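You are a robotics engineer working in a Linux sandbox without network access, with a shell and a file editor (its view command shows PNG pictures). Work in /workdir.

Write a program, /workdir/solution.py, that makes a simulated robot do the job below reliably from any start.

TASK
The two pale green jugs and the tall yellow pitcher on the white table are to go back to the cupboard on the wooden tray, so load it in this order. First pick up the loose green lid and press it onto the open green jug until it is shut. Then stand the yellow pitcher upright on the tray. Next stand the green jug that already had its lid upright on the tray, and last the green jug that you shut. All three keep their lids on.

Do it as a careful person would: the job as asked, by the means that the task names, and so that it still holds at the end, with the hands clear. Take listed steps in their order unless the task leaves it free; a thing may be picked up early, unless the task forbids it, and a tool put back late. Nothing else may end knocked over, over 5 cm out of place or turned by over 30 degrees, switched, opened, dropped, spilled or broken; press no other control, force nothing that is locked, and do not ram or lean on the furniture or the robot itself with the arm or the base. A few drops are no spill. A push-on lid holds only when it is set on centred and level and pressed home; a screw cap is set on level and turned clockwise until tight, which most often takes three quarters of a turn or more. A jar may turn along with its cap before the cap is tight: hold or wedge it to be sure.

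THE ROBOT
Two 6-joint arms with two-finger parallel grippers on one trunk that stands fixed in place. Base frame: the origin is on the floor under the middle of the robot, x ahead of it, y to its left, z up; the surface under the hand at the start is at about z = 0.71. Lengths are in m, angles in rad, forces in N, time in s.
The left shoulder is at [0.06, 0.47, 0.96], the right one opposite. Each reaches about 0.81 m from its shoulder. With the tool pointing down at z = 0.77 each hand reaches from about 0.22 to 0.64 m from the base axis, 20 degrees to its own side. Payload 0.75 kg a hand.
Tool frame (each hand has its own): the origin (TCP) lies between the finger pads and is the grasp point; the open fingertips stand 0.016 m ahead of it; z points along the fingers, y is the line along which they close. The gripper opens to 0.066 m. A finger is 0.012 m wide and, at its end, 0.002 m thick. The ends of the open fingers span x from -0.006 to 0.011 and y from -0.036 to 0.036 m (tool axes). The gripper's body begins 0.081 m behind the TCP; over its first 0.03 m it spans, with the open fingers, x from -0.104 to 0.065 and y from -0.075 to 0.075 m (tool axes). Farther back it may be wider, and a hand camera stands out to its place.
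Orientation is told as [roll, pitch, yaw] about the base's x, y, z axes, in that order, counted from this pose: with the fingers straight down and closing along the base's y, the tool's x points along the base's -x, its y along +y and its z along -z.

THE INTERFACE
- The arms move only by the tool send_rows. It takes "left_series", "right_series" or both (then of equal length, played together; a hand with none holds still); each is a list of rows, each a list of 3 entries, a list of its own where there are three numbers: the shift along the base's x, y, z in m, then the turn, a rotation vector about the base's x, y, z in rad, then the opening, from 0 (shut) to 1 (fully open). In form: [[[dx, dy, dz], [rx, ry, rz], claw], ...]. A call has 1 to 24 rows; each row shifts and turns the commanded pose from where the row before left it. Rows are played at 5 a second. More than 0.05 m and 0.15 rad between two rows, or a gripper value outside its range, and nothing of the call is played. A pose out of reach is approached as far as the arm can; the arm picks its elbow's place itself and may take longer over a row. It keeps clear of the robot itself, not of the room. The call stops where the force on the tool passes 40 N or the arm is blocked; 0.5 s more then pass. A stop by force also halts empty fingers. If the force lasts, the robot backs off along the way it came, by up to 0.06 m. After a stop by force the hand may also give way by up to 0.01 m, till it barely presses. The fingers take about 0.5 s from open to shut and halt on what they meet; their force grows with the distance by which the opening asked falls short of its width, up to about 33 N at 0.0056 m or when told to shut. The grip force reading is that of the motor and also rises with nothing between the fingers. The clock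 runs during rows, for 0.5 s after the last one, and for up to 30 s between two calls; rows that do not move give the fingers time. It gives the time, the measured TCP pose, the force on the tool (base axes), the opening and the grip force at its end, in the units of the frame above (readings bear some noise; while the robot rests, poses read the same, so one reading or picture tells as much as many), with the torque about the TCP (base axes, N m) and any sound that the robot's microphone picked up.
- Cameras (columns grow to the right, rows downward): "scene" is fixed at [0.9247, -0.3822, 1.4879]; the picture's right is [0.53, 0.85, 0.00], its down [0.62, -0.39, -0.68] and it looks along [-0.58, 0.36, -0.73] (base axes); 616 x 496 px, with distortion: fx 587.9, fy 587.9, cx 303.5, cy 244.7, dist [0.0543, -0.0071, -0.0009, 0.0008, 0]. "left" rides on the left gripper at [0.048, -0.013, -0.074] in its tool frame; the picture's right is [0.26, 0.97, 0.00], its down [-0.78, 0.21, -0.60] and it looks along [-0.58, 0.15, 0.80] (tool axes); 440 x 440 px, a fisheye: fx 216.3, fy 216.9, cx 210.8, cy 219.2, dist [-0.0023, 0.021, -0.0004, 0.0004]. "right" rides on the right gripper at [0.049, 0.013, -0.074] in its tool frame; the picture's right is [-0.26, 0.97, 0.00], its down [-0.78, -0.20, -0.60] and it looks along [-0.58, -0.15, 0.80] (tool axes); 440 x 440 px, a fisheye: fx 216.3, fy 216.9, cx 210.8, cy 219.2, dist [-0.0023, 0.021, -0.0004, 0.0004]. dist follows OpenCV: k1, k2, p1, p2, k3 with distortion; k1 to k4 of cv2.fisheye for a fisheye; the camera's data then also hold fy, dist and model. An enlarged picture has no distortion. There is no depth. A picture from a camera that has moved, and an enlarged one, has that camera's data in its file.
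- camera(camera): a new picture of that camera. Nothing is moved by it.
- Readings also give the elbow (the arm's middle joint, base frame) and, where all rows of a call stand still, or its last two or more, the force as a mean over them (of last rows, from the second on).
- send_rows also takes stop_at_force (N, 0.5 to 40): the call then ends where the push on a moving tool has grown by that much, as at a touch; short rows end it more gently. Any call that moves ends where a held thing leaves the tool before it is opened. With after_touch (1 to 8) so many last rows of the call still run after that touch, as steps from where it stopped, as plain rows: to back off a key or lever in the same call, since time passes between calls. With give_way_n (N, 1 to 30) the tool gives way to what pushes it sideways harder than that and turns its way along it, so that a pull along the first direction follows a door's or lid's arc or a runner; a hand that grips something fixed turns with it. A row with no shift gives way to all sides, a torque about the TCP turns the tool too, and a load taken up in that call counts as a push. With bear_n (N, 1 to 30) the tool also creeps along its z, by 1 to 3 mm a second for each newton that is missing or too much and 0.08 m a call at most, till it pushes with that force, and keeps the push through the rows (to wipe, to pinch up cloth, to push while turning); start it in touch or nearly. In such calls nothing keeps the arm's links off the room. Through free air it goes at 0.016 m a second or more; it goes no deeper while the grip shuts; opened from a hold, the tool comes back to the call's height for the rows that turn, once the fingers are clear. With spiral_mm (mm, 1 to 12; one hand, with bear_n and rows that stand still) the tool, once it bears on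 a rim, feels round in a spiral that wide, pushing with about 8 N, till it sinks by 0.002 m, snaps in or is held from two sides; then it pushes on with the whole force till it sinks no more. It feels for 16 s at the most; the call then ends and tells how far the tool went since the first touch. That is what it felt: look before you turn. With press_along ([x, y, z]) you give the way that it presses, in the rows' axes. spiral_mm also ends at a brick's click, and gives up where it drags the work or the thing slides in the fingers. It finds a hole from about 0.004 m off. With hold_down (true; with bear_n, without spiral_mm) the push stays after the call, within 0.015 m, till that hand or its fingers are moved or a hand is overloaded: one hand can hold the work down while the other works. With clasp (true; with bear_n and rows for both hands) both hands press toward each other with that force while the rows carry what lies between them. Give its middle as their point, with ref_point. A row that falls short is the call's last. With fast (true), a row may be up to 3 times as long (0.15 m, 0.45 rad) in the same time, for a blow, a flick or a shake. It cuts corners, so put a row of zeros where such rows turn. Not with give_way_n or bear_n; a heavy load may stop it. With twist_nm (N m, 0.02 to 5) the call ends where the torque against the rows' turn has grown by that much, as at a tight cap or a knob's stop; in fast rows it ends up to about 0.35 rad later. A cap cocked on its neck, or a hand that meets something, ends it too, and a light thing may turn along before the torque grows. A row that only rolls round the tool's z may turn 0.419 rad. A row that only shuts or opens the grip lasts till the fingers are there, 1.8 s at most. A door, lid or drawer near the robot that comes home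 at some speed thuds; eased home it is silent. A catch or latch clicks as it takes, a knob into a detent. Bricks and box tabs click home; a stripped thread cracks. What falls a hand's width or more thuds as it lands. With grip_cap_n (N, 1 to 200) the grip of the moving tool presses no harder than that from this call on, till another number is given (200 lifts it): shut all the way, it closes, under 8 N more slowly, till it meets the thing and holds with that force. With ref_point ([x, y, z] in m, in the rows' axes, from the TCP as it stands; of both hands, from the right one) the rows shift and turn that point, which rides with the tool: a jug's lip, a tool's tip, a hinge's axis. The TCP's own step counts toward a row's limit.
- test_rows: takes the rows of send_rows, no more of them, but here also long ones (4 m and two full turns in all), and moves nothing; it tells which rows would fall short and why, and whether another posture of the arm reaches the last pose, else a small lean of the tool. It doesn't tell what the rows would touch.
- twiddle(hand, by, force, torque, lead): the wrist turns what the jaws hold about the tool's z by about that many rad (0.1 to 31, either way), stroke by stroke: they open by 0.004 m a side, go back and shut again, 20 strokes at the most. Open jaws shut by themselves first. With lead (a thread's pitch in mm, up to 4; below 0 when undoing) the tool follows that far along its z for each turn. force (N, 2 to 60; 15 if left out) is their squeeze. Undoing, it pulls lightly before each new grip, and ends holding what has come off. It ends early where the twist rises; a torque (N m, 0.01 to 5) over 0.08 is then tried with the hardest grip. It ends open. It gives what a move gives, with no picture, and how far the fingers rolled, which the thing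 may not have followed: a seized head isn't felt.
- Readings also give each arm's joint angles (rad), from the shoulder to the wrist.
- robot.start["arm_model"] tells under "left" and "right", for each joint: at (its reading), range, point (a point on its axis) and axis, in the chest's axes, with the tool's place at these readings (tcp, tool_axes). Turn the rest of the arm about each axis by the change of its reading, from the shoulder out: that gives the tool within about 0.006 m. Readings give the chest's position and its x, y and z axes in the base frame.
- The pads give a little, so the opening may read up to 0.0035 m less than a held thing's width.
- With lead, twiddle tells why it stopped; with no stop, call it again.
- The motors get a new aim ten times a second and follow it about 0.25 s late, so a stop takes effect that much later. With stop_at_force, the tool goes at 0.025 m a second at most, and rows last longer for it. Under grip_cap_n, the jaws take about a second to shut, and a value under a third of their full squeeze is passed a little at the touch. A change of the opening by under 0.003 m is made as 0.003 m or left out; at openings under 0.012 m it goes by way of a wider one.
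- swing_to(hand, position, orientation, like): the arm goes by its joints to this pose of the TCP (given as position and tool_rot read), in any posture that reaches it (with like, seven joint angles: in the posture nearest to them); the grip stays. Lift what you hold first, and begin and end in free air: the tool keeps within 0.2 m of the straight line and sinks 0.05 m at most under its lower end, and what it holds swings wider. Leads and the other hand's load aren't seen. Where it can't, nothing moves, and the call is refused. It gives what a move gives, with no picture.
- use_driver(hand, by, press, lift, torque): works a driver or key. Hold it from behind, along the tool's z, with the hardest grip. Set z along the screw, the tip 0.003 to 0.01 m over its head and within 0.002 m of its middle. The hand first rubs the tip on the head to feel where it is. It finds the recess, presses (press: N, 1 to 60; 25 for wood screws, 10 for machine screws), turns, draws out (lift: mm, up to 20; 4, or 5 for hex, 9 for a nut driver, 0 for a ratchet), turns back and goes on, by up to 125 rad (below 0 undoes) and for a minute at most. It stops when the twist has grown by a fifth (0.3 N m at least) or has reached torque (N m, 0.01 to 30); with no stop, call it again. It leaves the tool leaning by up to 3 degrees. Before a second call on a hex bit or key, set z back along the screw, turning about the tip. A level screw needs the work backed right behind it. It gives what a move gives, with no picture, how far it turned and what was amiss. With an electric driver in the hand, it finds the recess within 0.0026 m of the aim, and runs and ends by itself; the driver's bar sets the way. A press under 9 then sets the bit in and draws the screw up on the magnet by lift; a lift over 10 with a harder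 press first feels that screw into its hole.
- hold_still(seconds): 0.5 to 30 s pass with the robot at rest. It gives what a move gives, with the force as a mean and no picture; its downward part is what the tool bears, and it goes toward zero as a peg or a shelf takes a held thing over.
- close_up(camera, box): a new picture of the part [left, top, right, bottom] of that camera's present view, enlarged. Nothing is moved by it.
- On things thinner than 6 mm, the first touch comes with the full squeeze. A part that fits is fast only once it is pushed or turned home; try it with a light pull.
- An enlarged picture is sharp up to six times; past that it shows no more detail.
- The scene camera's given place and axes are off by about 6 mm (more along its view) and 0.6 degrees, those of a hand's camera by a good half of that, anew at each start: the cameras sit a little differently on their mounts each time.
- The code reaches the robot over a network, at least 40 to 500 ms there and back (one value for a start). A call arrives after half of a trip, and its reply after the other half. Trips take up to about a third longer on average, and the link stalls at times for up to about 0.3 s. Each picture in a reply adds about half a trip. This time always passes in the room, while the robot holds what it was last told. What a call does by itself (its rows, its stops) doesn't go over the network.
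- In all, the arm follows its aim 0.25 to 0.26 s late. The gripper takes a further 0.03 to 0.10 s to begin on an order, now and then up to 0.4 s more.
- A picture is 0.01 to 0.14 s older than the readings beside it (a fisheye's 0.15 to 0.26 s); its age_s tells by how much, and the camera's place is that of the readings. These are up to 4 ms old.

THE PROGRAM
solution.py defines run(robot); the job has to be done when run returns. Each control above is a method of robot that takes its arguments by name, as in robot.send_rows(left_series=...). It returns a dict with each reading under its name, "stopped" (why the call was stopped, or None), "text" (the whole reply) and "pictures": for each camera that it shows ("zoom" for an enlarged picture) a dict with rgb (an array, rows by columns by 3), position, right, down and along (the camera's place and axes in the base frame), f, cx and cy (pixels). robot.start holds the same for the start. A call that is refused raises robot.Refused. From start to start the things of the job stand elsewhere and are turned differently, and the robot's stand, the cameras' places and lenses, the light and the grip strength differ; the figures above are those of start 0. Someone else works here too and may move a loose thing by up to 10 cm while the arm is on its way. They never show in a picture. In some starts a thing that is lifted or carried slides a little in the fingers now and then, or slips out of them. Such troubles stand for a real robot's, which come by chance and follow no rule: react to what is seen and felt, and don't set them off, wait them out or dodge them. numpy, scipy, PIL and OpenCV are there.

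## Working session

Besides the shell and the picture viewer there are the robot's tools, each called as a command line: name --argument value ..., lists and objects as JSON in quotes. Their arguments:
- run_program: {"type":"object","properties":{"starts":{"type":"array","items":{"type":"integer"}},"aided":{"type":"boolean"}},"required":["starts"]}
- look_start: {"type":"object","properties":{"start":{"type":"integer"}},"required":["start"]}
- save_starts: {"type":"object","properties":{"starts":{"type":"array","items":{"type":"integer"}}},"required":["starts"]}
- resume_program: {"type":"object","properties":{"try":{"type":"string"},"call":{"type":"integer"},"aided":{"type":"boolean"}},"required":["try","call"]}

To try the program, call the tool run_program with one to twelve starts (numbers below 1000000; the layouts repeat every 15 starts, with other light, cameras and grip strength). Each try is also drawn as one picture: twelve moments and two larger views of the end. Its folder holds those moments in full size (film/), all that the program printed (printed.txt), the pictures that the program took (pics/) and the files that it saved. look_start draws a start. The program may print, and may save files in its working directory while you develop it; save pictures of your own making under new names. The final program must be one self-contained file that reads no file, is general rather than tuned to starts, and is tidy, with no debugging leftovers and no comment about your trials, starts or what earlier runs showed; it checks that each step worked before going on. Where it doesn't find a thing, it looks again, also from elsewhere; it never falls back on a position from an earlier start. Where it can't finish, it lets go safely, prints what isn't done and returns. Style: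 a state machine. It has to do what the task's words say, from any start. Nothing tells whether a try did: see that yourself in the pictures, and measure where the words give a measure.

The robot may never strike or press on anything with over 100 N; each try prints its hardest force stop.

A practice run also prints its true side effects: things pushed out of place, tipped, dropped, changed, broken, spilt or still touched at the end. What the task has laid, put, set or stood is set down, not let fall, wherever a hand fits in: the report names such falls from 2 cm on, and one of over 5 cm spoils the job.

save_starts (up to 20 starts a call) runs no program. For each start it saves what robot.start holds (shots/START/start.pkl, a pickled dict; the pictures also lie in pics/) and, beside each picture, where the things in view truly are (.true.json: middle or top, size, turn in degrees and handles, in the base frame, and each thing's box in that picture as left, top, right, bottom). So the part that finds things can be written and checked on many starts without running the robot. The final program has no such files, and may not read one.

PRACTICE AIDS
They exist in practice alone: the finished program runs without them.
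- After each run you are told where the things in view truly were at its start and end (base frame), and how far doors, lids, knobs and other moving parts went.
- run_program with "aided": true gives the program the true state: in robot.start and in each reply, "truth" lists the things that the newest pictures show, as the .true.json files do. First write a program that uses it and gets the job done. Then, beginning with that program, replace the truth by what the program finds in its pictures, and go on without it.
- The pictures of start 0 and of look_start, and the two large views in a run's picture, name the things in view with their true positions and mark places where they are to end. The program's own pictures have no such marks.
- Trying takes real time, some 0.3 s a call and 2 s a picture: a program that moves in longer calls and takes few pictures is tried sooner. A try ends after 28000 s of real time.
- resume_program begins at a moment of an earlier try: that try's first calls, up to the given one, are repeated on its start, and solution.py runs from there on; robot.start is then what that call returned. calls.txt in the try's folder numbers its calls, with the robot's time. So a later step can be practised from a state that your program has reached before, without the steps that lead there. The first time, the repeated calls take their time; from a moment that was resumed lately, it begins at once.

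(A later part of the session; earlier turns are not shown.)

```bash
cd /workdir; ls dev; wc -l dev/*.py; cat dev/p1_base.py dev/p2_arm.py
```

```text
an1.py
an2.py
an3.py
an4.py
an5.py
cam.py
common.py
data.py
e1.py
e2.py
e3.py
e4.py
fing.py
fing2.py
geo.py
kin.py
lab.py
mk.sh
mont.py
p1_base.py
p1_old.py
p2_arm.py
p3_shapes.py
p4_see.py
p5_world.py
p6_plan.py
probe1.py
probe2.py
probe3.py
probe4.py
probe5.py
probe6.py
probe7.py
rect.py
replay.py
see0.py
shapes0.py
t1.py
t2.py
t_log.py
wd.py
    21 dev/an1.py
    29 dev/an2.py
    37 dev/an3.py
    26 dev/an4.py
    10 dev/an5.py
    21 dev/cam.py
    17 dev/common.py
    21 dev/data.py
     8 dev/e1.py
    17 dev/e2.py
    27 dev/e3.py
    28 dev/e4.py
    15 dev/fing.py
    44 dev/fing2.py
    48 dev/geo.py
   103 dev/kin.py
    18 dev/lab.py
    14 dev/mont.py
   103 dev/p1_base.py
    79 dev/p1_old.py
   153 dev/p2_arm.py
    79 dev/p3_shapes.py
   245 dev/p4_see.py
   226 dev/p5_world.py
   256 dev/p6_plan.py
    13 dev/probe1.py
    21 dev/probe2.py
    31 dev/probe3.py
    38 dev/probe4.py
    42 dev/probe5.py
    18 dev/probe6.py
    10 dev/probe7.py
    18 dev/rect.py
    23 dev/replay.py
   204 dev/see0.py
    44 dev/shapes0.py
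    28 dev/t1.py
    18 dev/t2.py
     9 dev/t_log.py
     4 dev/wd.py
  2166 total
import cv2
import numpy as np
from scipy.spatial.transform import Rotation

TABLE_Z = 0.71
UP = np.array([0.0, 0.0, 1.0])
DOWN = np.diag([-1.0, 1.0, -1.0])


class Setback(Exception):
    """A step did not work out; the state machine decides how to go on."""


# ---------------------------------------------------------------- geometry

def axis_turn(a, i, j):
    R = np.zeros(np.shape(a) + (3, 3)) + np.eye(3)
    R[..., i, i] = R[..., j, j] = np.cos(a)
    R[..., j, i] = np.sin(a)
    R[..., i, j] = -np.sin(a)
    return R


def rot_y(a):
    return axis_turn(a, 2, 0)


def rot_z(a):
    return axis_turn(a, 0, 1)


def turn(vector):
    return Rotation.from_rotvec(vector).as_matrix()


def turn_vector(matrix):
    return Rotation.from_matrix(matrix).as_rotvec()


def wrap(a, period=2 * np.pi):
    return (a + period / 2) % period - period / 2


def norm(v):
    return np.sqrt(np.sum(np.square(v), axis=-1))


def unit(v):
    return v / (norm(v)[..., None] + 1e-12)


class Pose:
    """A rigid placement, or an array of them: position p and rotation matrix R."""

    def __init__(self, p=(0, 0, 0), R=np.eye(3)):
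        p, R = np.asarray(p, float), np.asarray(R, float)
        shape = np.broadcast_shapes(p.shape[:-1], R.shape[:-2])
        self.p, self.R = np.broadcast_to(p, shape + (3,)), np.broadcast_to(R, shape + (3, 3))

    @staticmethod
    def upright(x, y, z, yaw):
        return Pose(np.stack(np.broadcast_arrays(x, y, z), -1), rot_z(yaw))

    def __getitem__(self, index):
        return Pose(self.p[index], self.R[index])

    def __matmul__(self, other):
        return Pose(self.p + (self.R @ other.p[..., None])[..., 0], self.R @ other.R)

    def __call__(self, points):
        """Carries points from this frame into the outer one."""
        return points @ np.swapaxes(self.R, -1, -2) + (self.p if self.p.ndim == 1 else self.p[..., None, :])

    def inverse(self):
        back = np.swapaxes(self.R, -1, -2)
        return Pose(-(back @ self.p[..., None])[..., 0], back)

    def shifted(self, shift):
        return Pose(self.p + shift, self.R)

    def nudged(self, step):
        """Shifted by step[:3] and turned about its own origin by step[3:]."""
        return Pose(self.p + step[..., :3], turn(step[..., 3:]) @ self.R)

    def offset_from(self, other):
        """The step that nudges other onto this pose."""
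        return np.concatenate([self.p - other.p, turn_vector(self.R @ np.swapaxes(other.R, -1, -2))], -1)

    def line_to(self, other, count):
        return self.nudged(np.linspace(0, 1, count)[:, None] * other.offset_from(self))

    @property
    def yaw(self):
        return np.arctan2(self.R[..., 1, 0] - self.R[..., 0, 1], self.R[..., 0, 0] + self.R[..., 1, 1])

    @property
    def tilt(self):
        return np.arccos(np.clip(self.R[..., 2, 2], -1, 1))


def pointing(heading, lean, roll=0.0):
    """Tool axes with the fingers leaning from straight down toward a heading."""
    return rot_z(heading) @ rot_y(-np.asarray(lean)) @ DOWN @ rot_z(roll)

# ---------------------------------------------------------------- the arms

MIRROR = {'left': -1, 'right': 1}
UPPER_ARM, FOREARM, HAND, ELBOW_SKEW = 0.3059, 0.300, 0.200, 0.1974
JOINT_LOW = np.array([-3.054, -1.815, 0.035, -3.054, -1.833, -3.054])
JOINT_HIGH = np.array([3.054, 1.2217, 3.107, 3.054, 2.199, 3.054])
JOINT_STIFFNESS = np.array([43.0, 265.0, 227.0, 10.0, 37.0, 10.0])
JOINT_PLAY = np.array([0.002, 0.012, 0.005, 0.002, 0.002, 0.002])  # the lag that friction causes at least
PARKED = np.array([-0.3, -0.6, 1.8, 0.0, 1.7, 0.0])
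FULL_OPENING = 0.066


def shoulder(side):
    return np.array([0.06, -0.47 * MIRROR[side], 0.96])


def limbs(side, q):
    """The tool's pose, the elbow and the wrist at joint angles q."""
    s = MIRROR[side]
    base = rot_z(s * q[..., 0])
    elbow = shoulder(side) + (base @ rot_y(q[..., 1] + ELBOW_SKEW))[..., 2] * UPPER_ARM
    fore = base @ rot_y(q[..., 1] + q[..., 2])
    wrist = elbow + fore[..., 2] * FOREARM
    R = fore @ rot_z(s * q[..., 3]) @ rot_y(q[..., 4]) @ rot_z(s * q[..., 5])
    return Pose(wrist + R[..., 2] * HAND, R), elbow, wrist


def forward(side, q):
    return limbs(side, q)[0]


def jacobian(side, q):
    return forward(side, q + 1e-5 * np.eye(6)).offset_from(forward(side, q)).T / 1e-5


def inverse(side, tool, bend):
    """Joint angles with the elbow up and the wrist bent to the side bend (1 or -1); NaN out of reach."""
    s = MIRROR[side]
    x, y, z = np.moveaxis(tool.p - tool.R[..., 2] * HAND - shoulder(side), -1, 0)
    span = np.sqrt(x * x + y * y + z * z)
    bearing, slope = np.arctan2(y, x), np.arctan2(np.hypot(x, y), z)
    with np.errstate(invalid='ignore'):
        upper = slope - np.arccos((UPPER_ARM ** 2 + span ** 2 - FOREARM ** 2) / (2 * UPPER_ARM * span))
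        fore = slope + np.arccos((FOREARM ** 2 + span ** 2 - UPPER_ARM ** 2) / (2 * FOREARM * span))
    M = np.swapaxes(rot_z(bearing) @ rot_y(fore), -1, -2) @ tool.R
    return np.stack(np.broadcast_arrays(
        s * bearing, upper - ELBOW_SKEW, fore - upper + ELBOW_SKEW,
        s * np.arctan2(bend * M[..., 1, 2], bend * M[..., 0, 2]),
        bend * np.arccos(np.clip(M[..., 2, 2], -1, 1)),
        s * np.arctan2(bend * M[..., 2, 1], -bend * M[..., 2, 0])), -1)


def sag(q):
    return np.array([0, -0.008 - 0.022 * np.sin(q[1] + ELBOW_SKEW), -0.009, 0, 0, 0])


def paced(path, step):
    """Waypoints along a joint path, at most step apart and easing in and out."""
    along = np.r_[0, np.cumsum(np.abs(np.diff(path, axis=0) * [2, 2, 1.5, 1, 1, 0.7]).max(1) + 1e-9)]
    count = int(np.ceil(along[-1] / step)) + 2 * (along[-1] > step / 2)
    speed = np.minimum(np.minimum(np.arange(1, count + 1), np.arange(count, 0, -1)), 3)
    at = np.cumsum(speed) / speed.sum() * along[-1]
    return np.stack([np.interp(at, along, column) for column in path.T], 1)


class Link:
    """The line to the robot. It keeps the newest readings and what was heard."""

    def __init__(self, robot):
        self.robot = robot
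        self.readings = dict(robot.start)
        self.sounds = ''

    def call(self, control, **arguments):
        try:
            reply = getattr(self.robot, control)(**arguments)
        except self.robot.Refused as refusal:
            raise Setback(f'{control} was refused: {refusal}')
        self.readings.update(reply)
        self.sounds += str(reply.get('heard') or '')
        return reply


class Arm:
    """Drives one arm by its joint readings and makes up for its sag and friction."""

    def __init__(self, link, side):
        self.link, self.side = link, side
        self.claw = 1.0
        self.offsets = np.zeros(6)
        self.command = self.joints + sag(self.joints)
        self.sense = np.zeros(6)

    def reading(self, name):
        return self.link.readings[f'{self.side}_{name}']

    @property
    def read_pose(self):
        return Pose(self.reading('position'), Rotation.from_euler('xyz', self.reading('tool_rot')).as_matrix() @ DOWN)

    @property
    def joints(self):
        """The true joint angles: those read, refined by the finer pose reading, plus their offsets."""
        q = np.delete(self.reading('joint angles'), 2)
        scale = np.array([1, 1, 1, 0.2, 0.2, 0.2])
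        J = jacobian(self.side, q) * scale[:, None]
        miss = self.read_pose.offset_from(forward(self.side, q)) * scale
        return q + np.linalg.solve(J.T @ J + 1e-3 * np.eye(6), J.T @ miss) + self.offsets

    @property
    def opening(self):
        return self.reading('gripper_width')

    def send(self, rows, **options):
        for first in range(0, len(rows), 24):
            reply = self.link.call('send_rows', **{f'{self.side}_series': rows[first:first + 24]}, **options)
            if reply['stopped']:
                self.command, self.sense = self.joints - self.offsets, np.zeros(6)
                raise Setback(f'the {self.side} arm was stopped: {reply["stopped"]}')

    def play(self, commands):
        poses = forward(self.side, np.vstack([self.command, commands]))
        rows = []
        for step in poses[1:].offset_from(poses[:-1]):
            count = int(max(norm(step[:3]) / 0.049, norm(step[3:]) / 0.149)) + 1
            rows += [[(step[:3] / count).tolist(), (step[3:] / count).tolist(), self.claw]] * count
        self.command = commands[-1]
        self.send(rows)

    def follow(self, path, step=0.06):
        """Goes from the present joint angles through those of the path."""
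        q = self.joints
        lag = self.command - q - sag(q) - JOINT_PLAY * self.sense
        commands = []
        for waypoint in paced(np.vstack([q, path]), step):
            self.sense = np.clip(self.sense + (waypoint - q) / 0.001, -1, 1)
            q = waypoint
            commands.append(q + lag + sag(q) + JOINT_PLAY * self.sense)
        self.play(np.array(commands))

    def settle(self, goal, tolerance, tries=10):
        """Creeps on until the tool is within tolerance of where the joint angles goal put it."""
        for _ in range(tries):
            q = self.joints
            miss = forward(self.side, goal).offset_from(forward(self.side, q))
            if max(norm(miss[:3]), 0.15 * norm(miss[3:])) < tolerance:
                break
            self.follow(np.where(np.abs(goal - q) > 0.4 * tolerance * np.array([1, 1, 2, 3, 3, 5]), goal, q))

    def grip(self, opening, **options):
        self.claw = float(np.clip(opening / FULL_OPENING, 0, 1))
        self.send([[[0, 0, 0], [0, 0, 0], self.claw]] * 2, **options)
```

```bash
cd /workdir; cat dev/p3_shapes.py dev/p4_see.py
```

```text
# ---------------------------------------------------------------- what the things look like
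# A vessel's frame stands under its axis with x toward the handle; the lid's x runs along its rib.

class Part:
    """A convex piece of a thing, the colour cue that marks its outline, and whether it shows the thing's turn."""

    def __init__(self, vertices, cue, pointer=False):
        self.vertices = np.asarray(vertices, float)
        self.cue, self.pointer = cue, pointer


def lathe(*profile, count=60):
    a = np.linspace(0, 2 * np.pi, count, endpoint=False)
    return np.vstack([np.c_[r * np.cos(a), r * np.sin(a), np.full(count, z)] for r, z in profile])


def slab(half_width, *outline):
    return np.array([(x, y, z) for x, z in outline for y in (-half_width, half_width)])


def handle(cue, *sections):
    """Pieces between cross-sections, each given as half width, outer corner and inner corner."""
    return [Part(np.vstack([slab(*a), slab(*b)]), cue, True) for a, b in zip(sections, sections[1:])]


def green_lid(z):
    return Part(lathe((0.0517, z + 0.028), (0.0517, z + 0.034)), 'green')


TRAY_FLOOR = 0.009
LID_SEAT = 0.147
JUG_RIM = 0.1726
JUG = [Part(lathe((0.0388, 0), (0.0401, 0.008), (0.050, 0.165)), 'tint')] + handle(
    'tint', (0.0104, (0.05, 0.169), (0.05, 0.154)), (0.0104, (0.0804, 0.169), (0.075, 0.154)),
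    (0.0104, (0.097, 0.1535), (0.0872, 0.150)), (0.0104, (0.0972, 0.105), (0.0914, 0.105)),
    (0.0053, (0.091, 0.0587), (0.0841, 0.0587)))
SHAPES = {
    'tray': [Part(np.vstack([slab(0.138, (-0.199, 0), (0.199, 0)), slab(0.14, (-0.2, 0.0434), (0.2, 0.0434))]), 'wood')]
    + [Part(np.vstack([slab(0.14, (0.2 * s, 0.0434), (0.189 * s, 0.0434)),
                       slab(0.065, (0.2 * s, 0.062), (0.189 * s, 0.062))]), 'wood') for s in (-1, 1)],
    'lid': [green_lid(0), Part(lathe((0.0488, 0), (0.0495, 0.028)), 'green'),
            Part(slab(0.005, (-0.017, 0.038), (-0.017, 0.052), (0.017, 0.052), (0.017, 0.038)), 'shade', True)],
    'open jug': [Part(lathe((0.0522, JUG_RIM)), 'rim')] + JUG,
    'shut jug': [green_lid(LID_SEAT)] + JUG,
    'pitcher': [Part(lathe((0.0687, 0.232), (0.0687, 0.238), (0.066, 0.2417)), 'yellow'),
                Part(lathe((0.048, 0), (0.0548, 0.008), (0.0682, 0.228)), 'yellow'),
                Part([(-0.077, 0, 0.231), (-0.062, 0.028, 0.231), (-0.062, -0.028, 0.231), (-0.064, 0, 0.19)], 'yellow')]
    + handle('yellow', (0.0102, (0.064, 0.2236), (0.064, 0.2105)), (0.0102, (0.1006, 0.2236), (0.095, 0.2105)),
             (0.0102, (0.1188, 0.207), (0.107, 0.203)), (0.0102, (0.113, 0.115), (0.1045, 0.115)),
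             (0.0102, (0.0888, 0.0678), (0.0833, 0.0693)), (0.0102, (0.058, 0.0505), (0.058, 0.0541))),
}
DISCS = {'lid': (0.0517, 0.033), 'open jug': (0.0522, JUG_RIM), 'shut jug': (0.0517, LID_SEAT + 0.032),
         'pitcher': (0.0687, 0.236)}  # radius and height of the round top


def fingers(opening, grown=False):
    """The two finger blades in the tool frame; grown, they also cover their carriages."""
    sections = [(0.016, (-0.0015, 0.0082), (0, 0.002)), (-0.04, (-0.021, 0.0197), (0.0053, 0.0255))]
    if grown:
        sections += [(-0.045, (-0.021, 0.02), (0.002, 0.036)), (-0.07, (-0.021, 0.02), (0.0, 0.036))]
    blade = np.array([(x, y + opening / 2, z) for z, xs, ys in sections for x in xs for y in ys])
    return [Part(blade * [1, s, 1], 'dark') for s in (-1, 1)]


def arm_balls(side, q, opening):
    """Balls that cover an arm (centres, radii): the hand first, then nine from the wrist back."""
    hand = np.array(
        [(x, s * (opening / 2 + y), z, r) for x, y, z, r in (
            (0.003, 0.002, 0.010, 0.006), (0.002, 0.005, -0.003, 0.008), (0.001, 0.010, -0.02, 0.012),
            (0, 0.016, -0.042, 0.017), (0, 0.018, -0.067, 0.02)) for s in (-1, 1)]
        + [(x, y, -0.098, 0.02) for y in (-0.059, -0.03, 0, 0.03, 0.059) for x in (-0.008, 0.008)]
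        + [(-0.085, 0, -0.105, 0.034), (-0.045, 0, -0.12, 0.02), (0.054, 0.014 * MIRROR[side], -0.082, 0.014),
           (0, 0, -0.13, 0.032), (0, 0, -0.165, 0.032)])
    tool, elbow, wrist = limbs(side, q)
    links = [wrist + (elbow - wrist) * t for t in np.linspace(0, 1, 7)] \
        + [elbow + (shoulder(side) - elbow) * t for t in (0.2, 0.4)]
    centres = np.concatenate([tool(hand[:, :3]), np.stack(links, -2)], -2)
    return centres, np.r_[hand[:, 3], np.full(len(links), 0.04)]

# ---------------------------------------------------------------- reading pictures

CUES = {  # weights on log R, G, B; the step across an outline that counts as clear; how true the shape is (m)
    'wood': ((1.0, -1.0, 0.0), 0.15, 0.0006),
    'green': ((-1.0, 1.0, 0.0), 0.10, 0.0003),
    'yellow': ((-0.5, 1.0, -0.5), 0.15, 0.0010),
    'tint': ((-0.58, 1.0, -0.42), 0.035, 0.0012),
    'rim': ((-0.2, 0.9, -0.2), 0.04, 0.0004),
    'shade': ((0.3, 0.4, 0.3), 0.12, 0.0008),
    'dark': ((-0.3, -0.4, -0.3), 0.35, 0.0006),
}


class View:
    """A picture with its camera; side names the hand that carries the camera, if any."""

    def __init__(self, picture, side=None):
        self.rgb = cv2.GaussianBlur(picture['rgb'].astype(np.float32), (0, 0), 0.6)
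        u, _, vt = np.linalg.svd(np.array([picture[k] for k in ('right', 'down', 'along')], float).T)
        self.given = self.camera = Pose(picture['position'], u @ vt)
        self.side = side
        self.focal = np.array([picture['f'], picture.get('fy', picture['f'])])
        self.centre = np.array([picture['cx'], picture['cy']])
        self.fisheye = picture.get('model') == 'fisheye'
        self.dist = picture.get('dist')
        self.size = np.array(self.rgb.shape[1::-1])
        self.screens = []
        self.balls = np.zeros((0, 3)), np.zeros(0)

    def project(self, points):
        """Pixels of points; those out of sight land far outside the picture."""
        q = self.camera.inverse()(points)
        if self.fisheye:
            radius = norm(q[..., :2]) + 1e-12
            angle = np.arctan2(radius, q[..., 2])
            bent = angle * np.polyval([*self.dist[::-1], 1], angle ** 2)
            xy = q[..., :2] * (np.where(angle < 1.05, bent, 10 * angle) / radius)[..., None]
        else:
            xy = q[..., :2] / np.maximum(q[..., 2:], 1e-4)
            if self.dist is not None:
                k1, k2, p1, p2, k3 = self.dist
                x, y = np.moveaxis(np.clip(xy, -1.5, 1.5), -1, 0)
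                r2 = x * x + y * y
                gain = 1 + r2 * (k1 + r2 * (k2 + r2 * k3))
                xy = np.stack([x * gain + 2 * p1 * x * y + p2 * (r2 + 2 * x * x),
                               y * gain + 2 * p2 * x * y + p1 * (r2 + 2 * y * y)], -1)
        return xy * self.focal + self.centre

    def shows(self, pixels, margin=4):
        return np.all((pixels >= margin) & (pixels <= self.size - 1 - margin), axis=-1)

    def behind_robot(self, points):
        """Which points the robot's own fingers (screens) or links (balls) hide."""
        rays = unit(points - self.camera.p)
        centres, radii = self.balls[0] - self.camera.p, self.balls[1]
        along = rays @ centres.T
        hidden = ((along > 0) & (along < norm(points - self.camera.p)[:, None])
                  & (norm(centres) ** 2 - along ** 2 < radii ** 2)).any(1)
        for vertices in self.screens:
            hidden |= (rays @ silhouette(vertices, self.camera.p)[1].T).min(1) > -0.03
        return hidden

    def colours(self, pixels):
        flat = np.clip(pixels, -5, 2000).astype(np.float32).reshape(len(pixels), -1, 2)
        out = cv2.remap(self.rgb, flat, None, cv2.INTER_LINEAR, borderMode=cv2.BORDER_REPLICATE)
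        return out.reshape(pixels.shape[:-1] + (3,))


def cue_value(colours, cue):
    return np.log(colours + 8.0) @ np.array(CUES[cue][0], np.float32) / CUES[cue][1]


def edge_score(cue, inner, middle, outer):
    """How much three cue values across a line look like the outline of that cue (0 to 1)."""
    if cue == 'rim':
        step = middle - 0.7 * np.maximum(inner, outer) - 0.3 * np.minimum(inner, outer)
    else:
        step = np.abs(inner - outer) if cue == 'shade' else inner - outer
    return 1 - 1 / (1 + np.maximum(step, 0) ** 2)


def silhouette(vertices, eye):
    """Indices of a convex part's outline as seen from eye, and the inward normals of its sight cone."""
    rays = unit(vertices - eye)
    axis = unit(rays.mean(0))
    side = unit(np.cross(axis, [0.3, 0.9, 0.1]))
    flat = np.c_[rays @ side, rays @ np.cross(axis, side)] / np.maximum(rays @ axis, 0.02)[:, None]
    ring = cv2.convexHull((flat * 1000).astype(np.float32), returnPoints=False)[:, 0]
    walls = unit(np.cross(rays[ring], rays[np.roll(ring, -1)]))
    return ring, walls * np.sign(np.sum(walls @ axis))


class Outline:
    """Sample points (in the thing's frame) on the visible outline of one part, and how many more are hidden."""

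    def __init__(self, name, part, points, inward, hidden):
        self.name, self.part, self.points, self.inward, self.hidden = name, part, points, inward, hidden


def outlines(view, scene, wanted, gap=1.0):
    """The outlines of the wanted things in a scene, which maps names to (parts, pose).

    Points within gap pixels of something that hides them are left out."""
    eye = view.camera.p
    cones = []
    for name, (parts, pose) in scene.items():
        for part in parts:
            vertices = pose(part.vertices)
            cones.append((name, part, vertices, *silhouette(vertices, eye)))
    found = []
    for name, part, vertices, ring, walls in cones:
        if name not in wanted:
            continue
        a, b = vertices[ring], vertices[np.roll(ring, -1)]
        along = np.r_[0, np.cumsum(norm(unit(a - eye) - unit(b - eye)) * view.focal[0])]
        spacing = np.clip(4.0, along[-1] / 160, along[-1] / 12)
        at = np.arange(spacing / 2, along[-1], spacing)
        edge = np.searchsorted(along, at) - 1
        points = a[edge] + (b[edge] - a[edge]) * ((at - along[edge]) / np.diff(along)[edge])[:, None]
        local = scene[name][1].inverse()(points)
        rays = unit(points - eye)
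        own = np.ones(len(points), bool)
        free = view.shows(view.project(points))
        if part.cue == 'dark':
            own &= local[:, 2] > -0.032  # only the blades have straight edges
        else:
            free &= ~view.behind_robot(points)
        if part.cue == 'rim':
            own &= local[:, 0] > -0.038  # the spout breaks the circle
        for other_name, other, other_vertices, _, other_walls in cones:
            if other is part and other_name == name or part.cue == 'dark':
                continue
            depth = (rays @ other_walls.T).min(1) * view.focal[0]
            blends = other.cue == part.cue or part.cue == 'tint'
            if other_name == name:
                own &= ~(blends & (depth > (-1 if other.pointer else -gap)))
            elif other.cue != 'dark':
                nearer = norm(other_vertices.mean(0) - eye) < norm(points - eye)
                free &= ~((blends | nearer & (other.cue not in ('wood', 'rim'))) & (depth > -gap))
        keep = own & free
        if own.any():
            found.append(Outline(name, part, local[keep], walls[edge[keep]], np.sum(own & ~free)))
    return found


def edge_profiles(view, outline, pose, reach):
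    """Edge scores and colours on short lines that cross the outline from inside to outside."""
    cue = outline.part.cue
    points = pose(outline.points)
    pixels = view.project(points)
    tangent = unit(view.project(points + 1e-5 * unit(np.cross(outline.inward, points - view.camera.p))) - pixels)
    normal = tangent[:, ::-1] * [1, -1]
    normal *= -np.sign(np.sum(normal * (view.project(points + 1e-5 * outline.inward) - pixels), 1))[:, None]
    gap = max(2, int(round(0.002 * view.focal[0] / np.median(norm(points - view.camera.p))))) if cue == 'rim' else 2
    steps = np.arange(-reach - gap - 1, reach + gap + 2)
    colours = view.colours(pixels[:, None, None] + steps[:, None, None] * normal[:, None, None]
                           + np.array([-1.6, 0, 1.6])[:, None] * tangent[:, None, None]).mean(2)
    value = cue_value(colours, cue)
    value = value[:, :-2] / 4 + value[:, 1:-1] / 2 + value[:, 2:] / 4
    score = edge_score(cue, value[:, :-2 * gap], value[:, gap:-gap], value[:, 2 * gap:])
    return pixels, normal, score, colours[:, gap + 1:-gap - 1]


def match_edges(view, outline, pose, reach):
    """For each outline point: the picture's nearest clear edge, its normal, and its score."""
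    pixels, normal, score, colours = edge_profiles(view, outline, pose, reach + 4)
    steps = np.arange(-reach - 4, reach + 5)
    rows = np.arange(len(pixels))
    best = 4 + np.argmax((score * np.exp(-0.5 * (steps / (1.5 * reach)) ** 2))[:, 4:-4], 1)
    near = rows[:, None], best[:, None] + np.arange(-4, 5)
    if outline.part.cue in ('rim', 'shade'):
        mass = score[near] ** 2 + 1e-9
        offset = mass @ np.arange(-4, 5) / mass.sum(1)
    else:
        inner, outer = colours[near][:, :2].mean(1), colours[near][:, -2:].mean(1)
        mix = np.einsum('nkc,nc->nk', colours[near] - outer[:, None], inner - outer)
        offset = np.clip(mix[:, 1:-1] / (norm(inner - outer)[:, None] ** 2 + 1), -0.1, 1.1).sum(1) - 3.5
    return pixels + normal * (steps[best] + offset)[:, None], normal, score[rows, best]


def edge_misses(view, outline, pose, match):
    """The points, their misses in pixels, the misses' slopes by a shift of each point, and the expected miss."""
    target, normal, _ = match
    points = pose(outline.points)
    pixels = view.project(points + 1e-5 * np.eye(4, 3, -1)[:, None])
    slope = np.sum((pixels[1:] - pixels[0]) * normal, 2).T / 1e-5
    return points, np.sum((pixels[0] - target) * normal, 1), slope, np.hypot(0.5, norm(slope) * CUES[outline.part.cue][2])


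def overhead(view, z, cell):
    """The picture laid out on the level plane at height z: ground points, colours, and where it is valid."""
    ground = np.stack(np.broadcast_arrays(np.arange(0.1, 1.0, cell)[:, None], np.arange(-0.7, 0.7, cell), z), -1)
    pixels = view.project(ground)
    return ground, view.colours(pixels), view.shows(pixels, 1)


def disc_candidates(view, shape, foot, allowed, count=3):
    """The likeliest places (x, y) of a thing's round top."""
    cell = 0.0025
    (radius, height), cue = DISCS[shape], SHAPES[shape][0].cue
    ground, colours, valid = overhead(view, foot + height, cell)
    value = np.where(valid, cue_value(cv2.GaussianBlur(colours, (0, 0), 0.7), cue), np.nan)
    total = np.zeros(value.shape, np.float32)
    for a in np.linspace(0, 2 * np.pi, 36, endpoint=False):
        shifts = [np.rint(-r / cell * np.array([np.cos(a), np.sin(a)])).astype(int) for r in radius + np.array([-0.006, 0, 0.006])]
        total += np.nan_to_num(edge_score(cue, *(np.roll(value, s, (0, 1)) for s in shifts)))
    total = cv2.GaussianBlur(total, (0, 0), 0.8) * allowed(ground)
    places = []
    for _ in range(count):
        best = np.unravel_index(np.argmax(total), total.shape)
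        if total[best] > 7:
            places.append(ground[best][:2])
        total[norm(ground - ground[best]) < 0.02] = 0
    return places


def tray_candidate(view):
    """The place and turn at which the tray's rectangle covers the most wood."""
    cell = 0.01
    ground, colours, valid = overhead(view, TABLE_Z + 0.03, cell)
    wood = np.where((cue_value(colours, 'wood') > 1.3) & (colours[..., 1] > colours[..., 2]), 1, -0.3) * valid
    offsets = np.stack(np.meshgrid(*[np.arange(-25, 26) * cell] * 2, indexing='ij'), -1)
    options = []
    for yaw in np.radians(np.arange(-90, 90, 4)):
        inside = np.all(np.abs(offsets @ rot_z(yaw)[:2, :2]) < [0.203, 0.143], -1)
        cover = cv2.filter2D(wood.astype(np.float32), -1, inside / inside.sum(), borderType=cv2.BORDER_CONSTANT)
        options.append((cover.max(), *ground[np.unravel_index(np.argmax(cover), cover.shape)][:2], yaw))
    cover, *place = max(options)
    return place if cover > 0.25 else None


def turn_scores(view, scene, name, yaws):
    """For each yaw, the length of the handle's or rib's outline that lies on edges, less the length that does not."""
    parts, pose = scene[name]
    others = {n: entry for n, entry in scene.items() if n != name and norm(entry[1].p - pose.p) < 0.35}
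    per_metre = view.focal[0] / norm(pose.p + [0, 0, 0.1] - view.camera.p)
    reach = int(np.clip(0.002 * per_metre, 1, 4))
    scores = np.zeros(len(yaws))
    for i, yaw in enumerate(yaws):
        turned = Pose(pose.p, rot_z(yaw))
        for outline in outlines(view, {**others, name: (parts, turned)}, [name], 3 + 0.004 * per_metre):
            if outline.part.pointer and len(outline.points):
                scores[i] += np.sum(edge_profiles(view, outline, turned, reach)[2].max(1) - 0.35) * 4 / per_metre
    return scores
```

```bash
cd /workdir; cat dev/p5_world.py
```

```text
# ---------------------------------------------------------------- keeping track of the things

NAMES = {'pitcher': 'pitcher', 'tray': 'tray', 'lid': 'lid', 'lidded jug': 'shut jug', 'open jug': 'open jug'}
BLOCKS = ['scene', 'left', 'right', 'left lens', 'right lens', *NAMES]
SURE = 0.55  # share of an outline that has to lie on clear edges


def block(name):
    return slice(6 * BLOCKS.index(name), 6 * BLOCKS.index(name) + 6)


def standing(shift, spin):
    """Standard deviations for a thing that stands upright on a known surface."""
    return np.array([shift, shift, 2e-4, 1e-3, 1e-3, spin])


class Thing:
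    """A thing's shape and rough pose: in the base frame, or in the tool frame of the hand that carries it."""

    def __init__(self, shape, anchor, carrier=None):
        self.shape, self.anchor, self.carrier = shape, anchor, carrier
        self.turn_known = True
        self.turn_votes = 0


class World:
    """A Kalman filter over the things' poses, the joints' offsets and the cameras' mounting errors."""

    def __init__(self, link, arms):
        self.link, self.arms = link, arms
        self.shapes = dict(NAMES)
        self.things = {}
        self.state = np.zeros(6 * len(BLOCKS))
        self.cov = np.diag(np.r_[[0.008] * 3, [0.011] * 3, [0.035] * 12, ([0.004] * 3 + [0.006] * 3) * 2,
                                 np.ones(6 * len(NAMES))] ** 2)
        self.mounts = {s: arm.read_pose.inverse() @ View(link.robot.start['pictures'][s]).given for s, arm in arms.items()}
        self.last_joints = {s: arm.joints for s, arm in arms.items()}

    def put(self, name, pose, sigma, carrier=None):
        known = self.things[name].turn_known if name in self.things else True
        self.things[name] = Thing(self.shapes[name], pose, carrier)
        self.things[name].turn_known = known
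        at = block(name)
        self.state[at] = self.cov[at] = self.cov[:, at] = 0
        self.cov[at, at] = np.diag(sigma ** 2)

    def loosen(self, name, sigma):
        self.cov[block(name), block(name)] += np.diag(np.square(sigma))

    def tool(self, side, state=None, view=None):
        """The true pose of a tool; a picture from its camera tells its reading at that moment."""
        arm = self.arms[side]
        offsets = (self.state if state is None else state)[..., block(side)]
        read = view.given @ self.mounts[side].inverse() if view and view.side == side else arm.read_pose
        q = np.delete(arm.reading('joint angles'), 2)
        return forward(side, q + offsets) @ forward(side, q).inverse() @ read

    def camera(self, view, state):
        if view.side is None:
            return view.given.nudged(state[..., block('scene')])
        return self.tool(view.side, state, view) @ self.mounts[view.side].nudged(state[..., block(f'{view.side} lens')])

    def pose(self, name, state=None, view=None):
        state = self.state if state is None else state
        if name == 'fingers':
            return self.tool(view.side, state, view)
        thing, error = self.things[name], state[..., block(name)]
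        if thing.carrier:
            return self.tool(thing.carrier, state, view) @ Pose().nudged(error) @ thing.anchor
        return thing.anchor.nudged(error)

    def grip(self, name):
        """The pose of a carried thing in the tool frame."""
        return Pose().nudged(self.state[block(name)]) @ self.things[name].anchor

    def floor(self, x, y):
        """The height of the surface at a place: the tray's floor or the table."""
        inside = 'tray' in self.things and np.all(np.abs(self.pose('tray').inverse()(np.array([x, y, 0]))[:2]) < [0.2, 0.14])
        return TABLE_Z + TRAY_FLOOR * inside

    def stage(self, view, state):
        """Sets the view's camera and what hides things from it, and returns the scene for this state."""
        view.camera = self.camera(view, state)
        scene = {}
        for name, thing in self.things.items():
            parts = [part for part in SHAPES[thing.shape] if thing.turn_known or not part.pointer]
            scene[name] = parts, self.pose(name, state, view)
        balls = [arm_balls(s, arm.joints, arm.opening) for s, arm in self.arms.items() if s != view.side]
        view.balls = np.vstack([b[0] for b in balls]), np.concatenate([b[1] for b in balls])
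        if view.side:
            tool, opening = self.tool(view.side, state, view), self.arms[view.side].opening
            view.screens = [tool(part.vertices) for part in fingers(opening, True)]
            if opening > FULL_OPENING - 0.001:
                scene['fingers'] = fingers(opening), tool
        return scene

    def fit(self, view, names):
        """The state and covariance after matching the outlines of these things, and the support for each."""
        state, prior = self.state, np.linalg.inv(self.cov)
        information = prior
        for share in (1, 0.75, 0.5, 0.3, 0.15, 0.05):
            scene = self.stage(view, state)
            probes = state + 1e-6 * np.eye(len(state))
            by_camera = self.camera(view, probes).offset_from(view.camera).T / 1e-6
            by_thing = {n: self.pose(n, probes, view).offset_from(scene[n][1]).T / 1e-6 for n in names if n in scene}

            def terms(outline, pose, match):
                points, miss, slope, sigma = edge_misses(view, outline, pose, match)
                rows = np.c_[slope, np.cross(points - pose.p, slope)] @ by_thing[outline.name] \
                    - np.c_[slope, np.cross(points - view.camera.p, slope)] @ by_camera
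                return rows, miss, sigma

            matches, found = [], outlines(view, scene, names)
            for outline in (o for o in found if len(o.points)):
                pose = scene[outline.name][1]
                rows = terms(outline, pose, match_edges(view, outline, pose, 1))[0]
                doubt = np.sqrt(np.median(np.sum(rows @ self.cov * rows, 1)))
                reach = int(3 + share * min(3 * doubt, 30))
                matches.append((outline, reach, match_edges(view, outline, pose, reach)))
            for narrowing in (1, 0.5, 0.25):
                view.camera = self.camera(view, state)
                poses = {n: self.pose(n, state, view) for n in by_thing}
                information, gradient, hits = prior.copy(), prior @ (state - self.state), {}
                for outline, reach, match in matches:
                    rows, miss, sigma = terms(outline, poses[outline.name], match)
                    weight = (match[2] / (1 + (miss / (narrowing * reach + sigma)) ** 2) / sigma) ** 2
                    weight *= min(1, 25 / len(miss))
                    # A whole outline may look a little too large or shifted; such errors do not average out.
                    common = np.c_[0.7 * sigma, 0.25 * match[1]]
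                    spread = np.diag(1 / (weight + 1e-9)) + common @ common.T
                    weighted = np.linalg.solve(spread, rows).T
                    information += weighted @ rows
                    gradient += weighted @ miss
                    hits[outline] = np.sum(np.minimum(match[2] / 0.6, 1) * (np.abs(miss) < 0.5 + 2 * sigma))
                state = state - np.linalg.solve(information, gradient)
        return state, np.linalg.inv(information), {o.name: support(o.name, found, hits) for o in hits}

    def adopt(self, state, cov):
        self.state, self.cov = state, (cov + cov.T) / 2
        for side, arm in self.arms.items():
            arm.offsets = state[block(side)]

    def absorb(self, view):
        """Learns from a picture. Returns the things that it confirms, where they were or near there."""
        for side, arm in self.arms.items():
            self.loosen(side, np.full(6, 0.0003 + 0.003 * np.sqrt(min(1, norm(arm.joints - self.last_joints[side])))))
            self.last_joints[side] = arm.joints
        self.loosen('scene', np.full(6, 3e-4))
        for name, thing in self.things.items():
            self.loosen(name, np.array([0.001] * 3 + [0.01] * 3) if thing.carrier else standing(3e-4, 0.005) * [1, 1, 0, 0, 0, 1])
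        names = [*self.things, 'fingers']
        state, cov, votes = self.fit(view, names)
        missed = [n for n, (share, size) in votes.items() if share < SURE]
        if missed:
            state, cov, votes = self.fit(view, [n for n in names if n not in missed])
        self.adopt(state, cov)
        seen = {n for n, (share, size) in votes.items() if share >= SURE and size >= 0.3}
        for name in self.shapes:
            lost = name not in self.things or name in missed and not self.things[name].carrier
            if lost and self.search(view, name):
                seen.add(name)
            if name in seen and not self.things[name].turn_known:
                self.find_turn(view, name)
        return seen

    def search(self, view, name):
        """Looks for a thing all over the picture, or near its last place if it has one."""
        shape, before = self.shapes[name], self.things.get(name)
        last = self.pose(name) if before else None
        others = [self.pose(n).p for n, t in self.things.items() if n not in (name, 'tray') and not t.carrier]

        def allowed(ground):
            free = np.all([norm((ground - p)[..., :2]) > 0.085 for p in others], 0)
            return free & (norm((ground - last.p)[..., :2]) < 0.16) if before else free

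        self.stage(view, self.state)
        if name == 'tray':
            places = [place for place in [tray_candidate(view)] if place]
        else:
            places = [(*xy, last.yaw if before else 0) for xy in disc_candidates(view, shape, TABLE_Z + 0.004, allowed)]
        saved, options = (self.state.copy(), self.cov.copy()), []
        for x, y, yaw in places:
            z = TABLE_Z if name == 'tray' else self.floor(x, y)
            self.put(name, Pose.upright(x, y, z, yaw), standing(0.012, 0.06))
            self.things[name].turn_known = name == 'tray'
            state, cov, votes = self.fit(view, [name])
            share, size = votes.get(name, (0, 0))
            DEBUG(view, name, *self.pose(name, state).p[:2], share, size)
            if share >= (0.8 if SHAPES[shape][0].cue == 'green' else 0.6) and size >= 0.4:
                options.append((share + 0.2 * size, self.things[name], state, cov))
        self.state, self.cov = saved
        self.things.pop(name, None)
        if options:
            _, self.things[name], state, cov = max(options, key=lambda option: option[0])
            self.adopt(state, cov)
        elif before:
            self.things[name] = before
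        return bool(options)

    def find_turn(self, view, name):
        """Gathers votes for the direction of a handle or rib and settles on one that stands out."""
        thing = self.things[name]
        period = np.pi if name == 'lid' else 2 * np.pi
        yaws = np.linspace(0, period, 36 if name == 'lid' else 90, endpoint=False)
        scene = self.stage(view, self.state)
        pose = scene[name][1]
        scene[name] = SHAPES[thing.shape], pose
        if name == 'lid' and view.focal[0] / norm(pose.p - view.camera.p) < 900:
            return
        thing.turn_votes = thing.turn_votes + turn_scores(view, scene, name, yaws)
        best = np.argmax(thing.turn_votes)
        rival = thing.turn_votes[np.abs(wrap(yaws - yaws[best], period)) > 0.5].max()
        DEBUG2(view, name, yaws[best], thing.turn_votes[best], rival)
        if thing.turn_votes[best] > max(rival, 0) + (0.015 if name == 'lid' else 0.03):
            thing.anchor = Pose(thing.anchor.p, rot_z(yaws[best] - pose.yaw) @ thing.anchor.R)
            thing.turn_known = True
            self.loosen(name, standing(0, 0.06))
            self.adopt(*self.fit(view, [name])[:2])


def support(name, found, hits):
    """The share of a thing's visible outline that lies on clear edges, and the share of it that is in view."""
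    hit, shown, hidden = np.sum([np.array([hits.get(o, 0), len(o.points), o.hidden])
                                 * (0.3 if o.part.cue in ('tint', 'shade') else 1) for o in found if o.name == name], 0)
    return hit / shown, shown / (shown + hidden)
```

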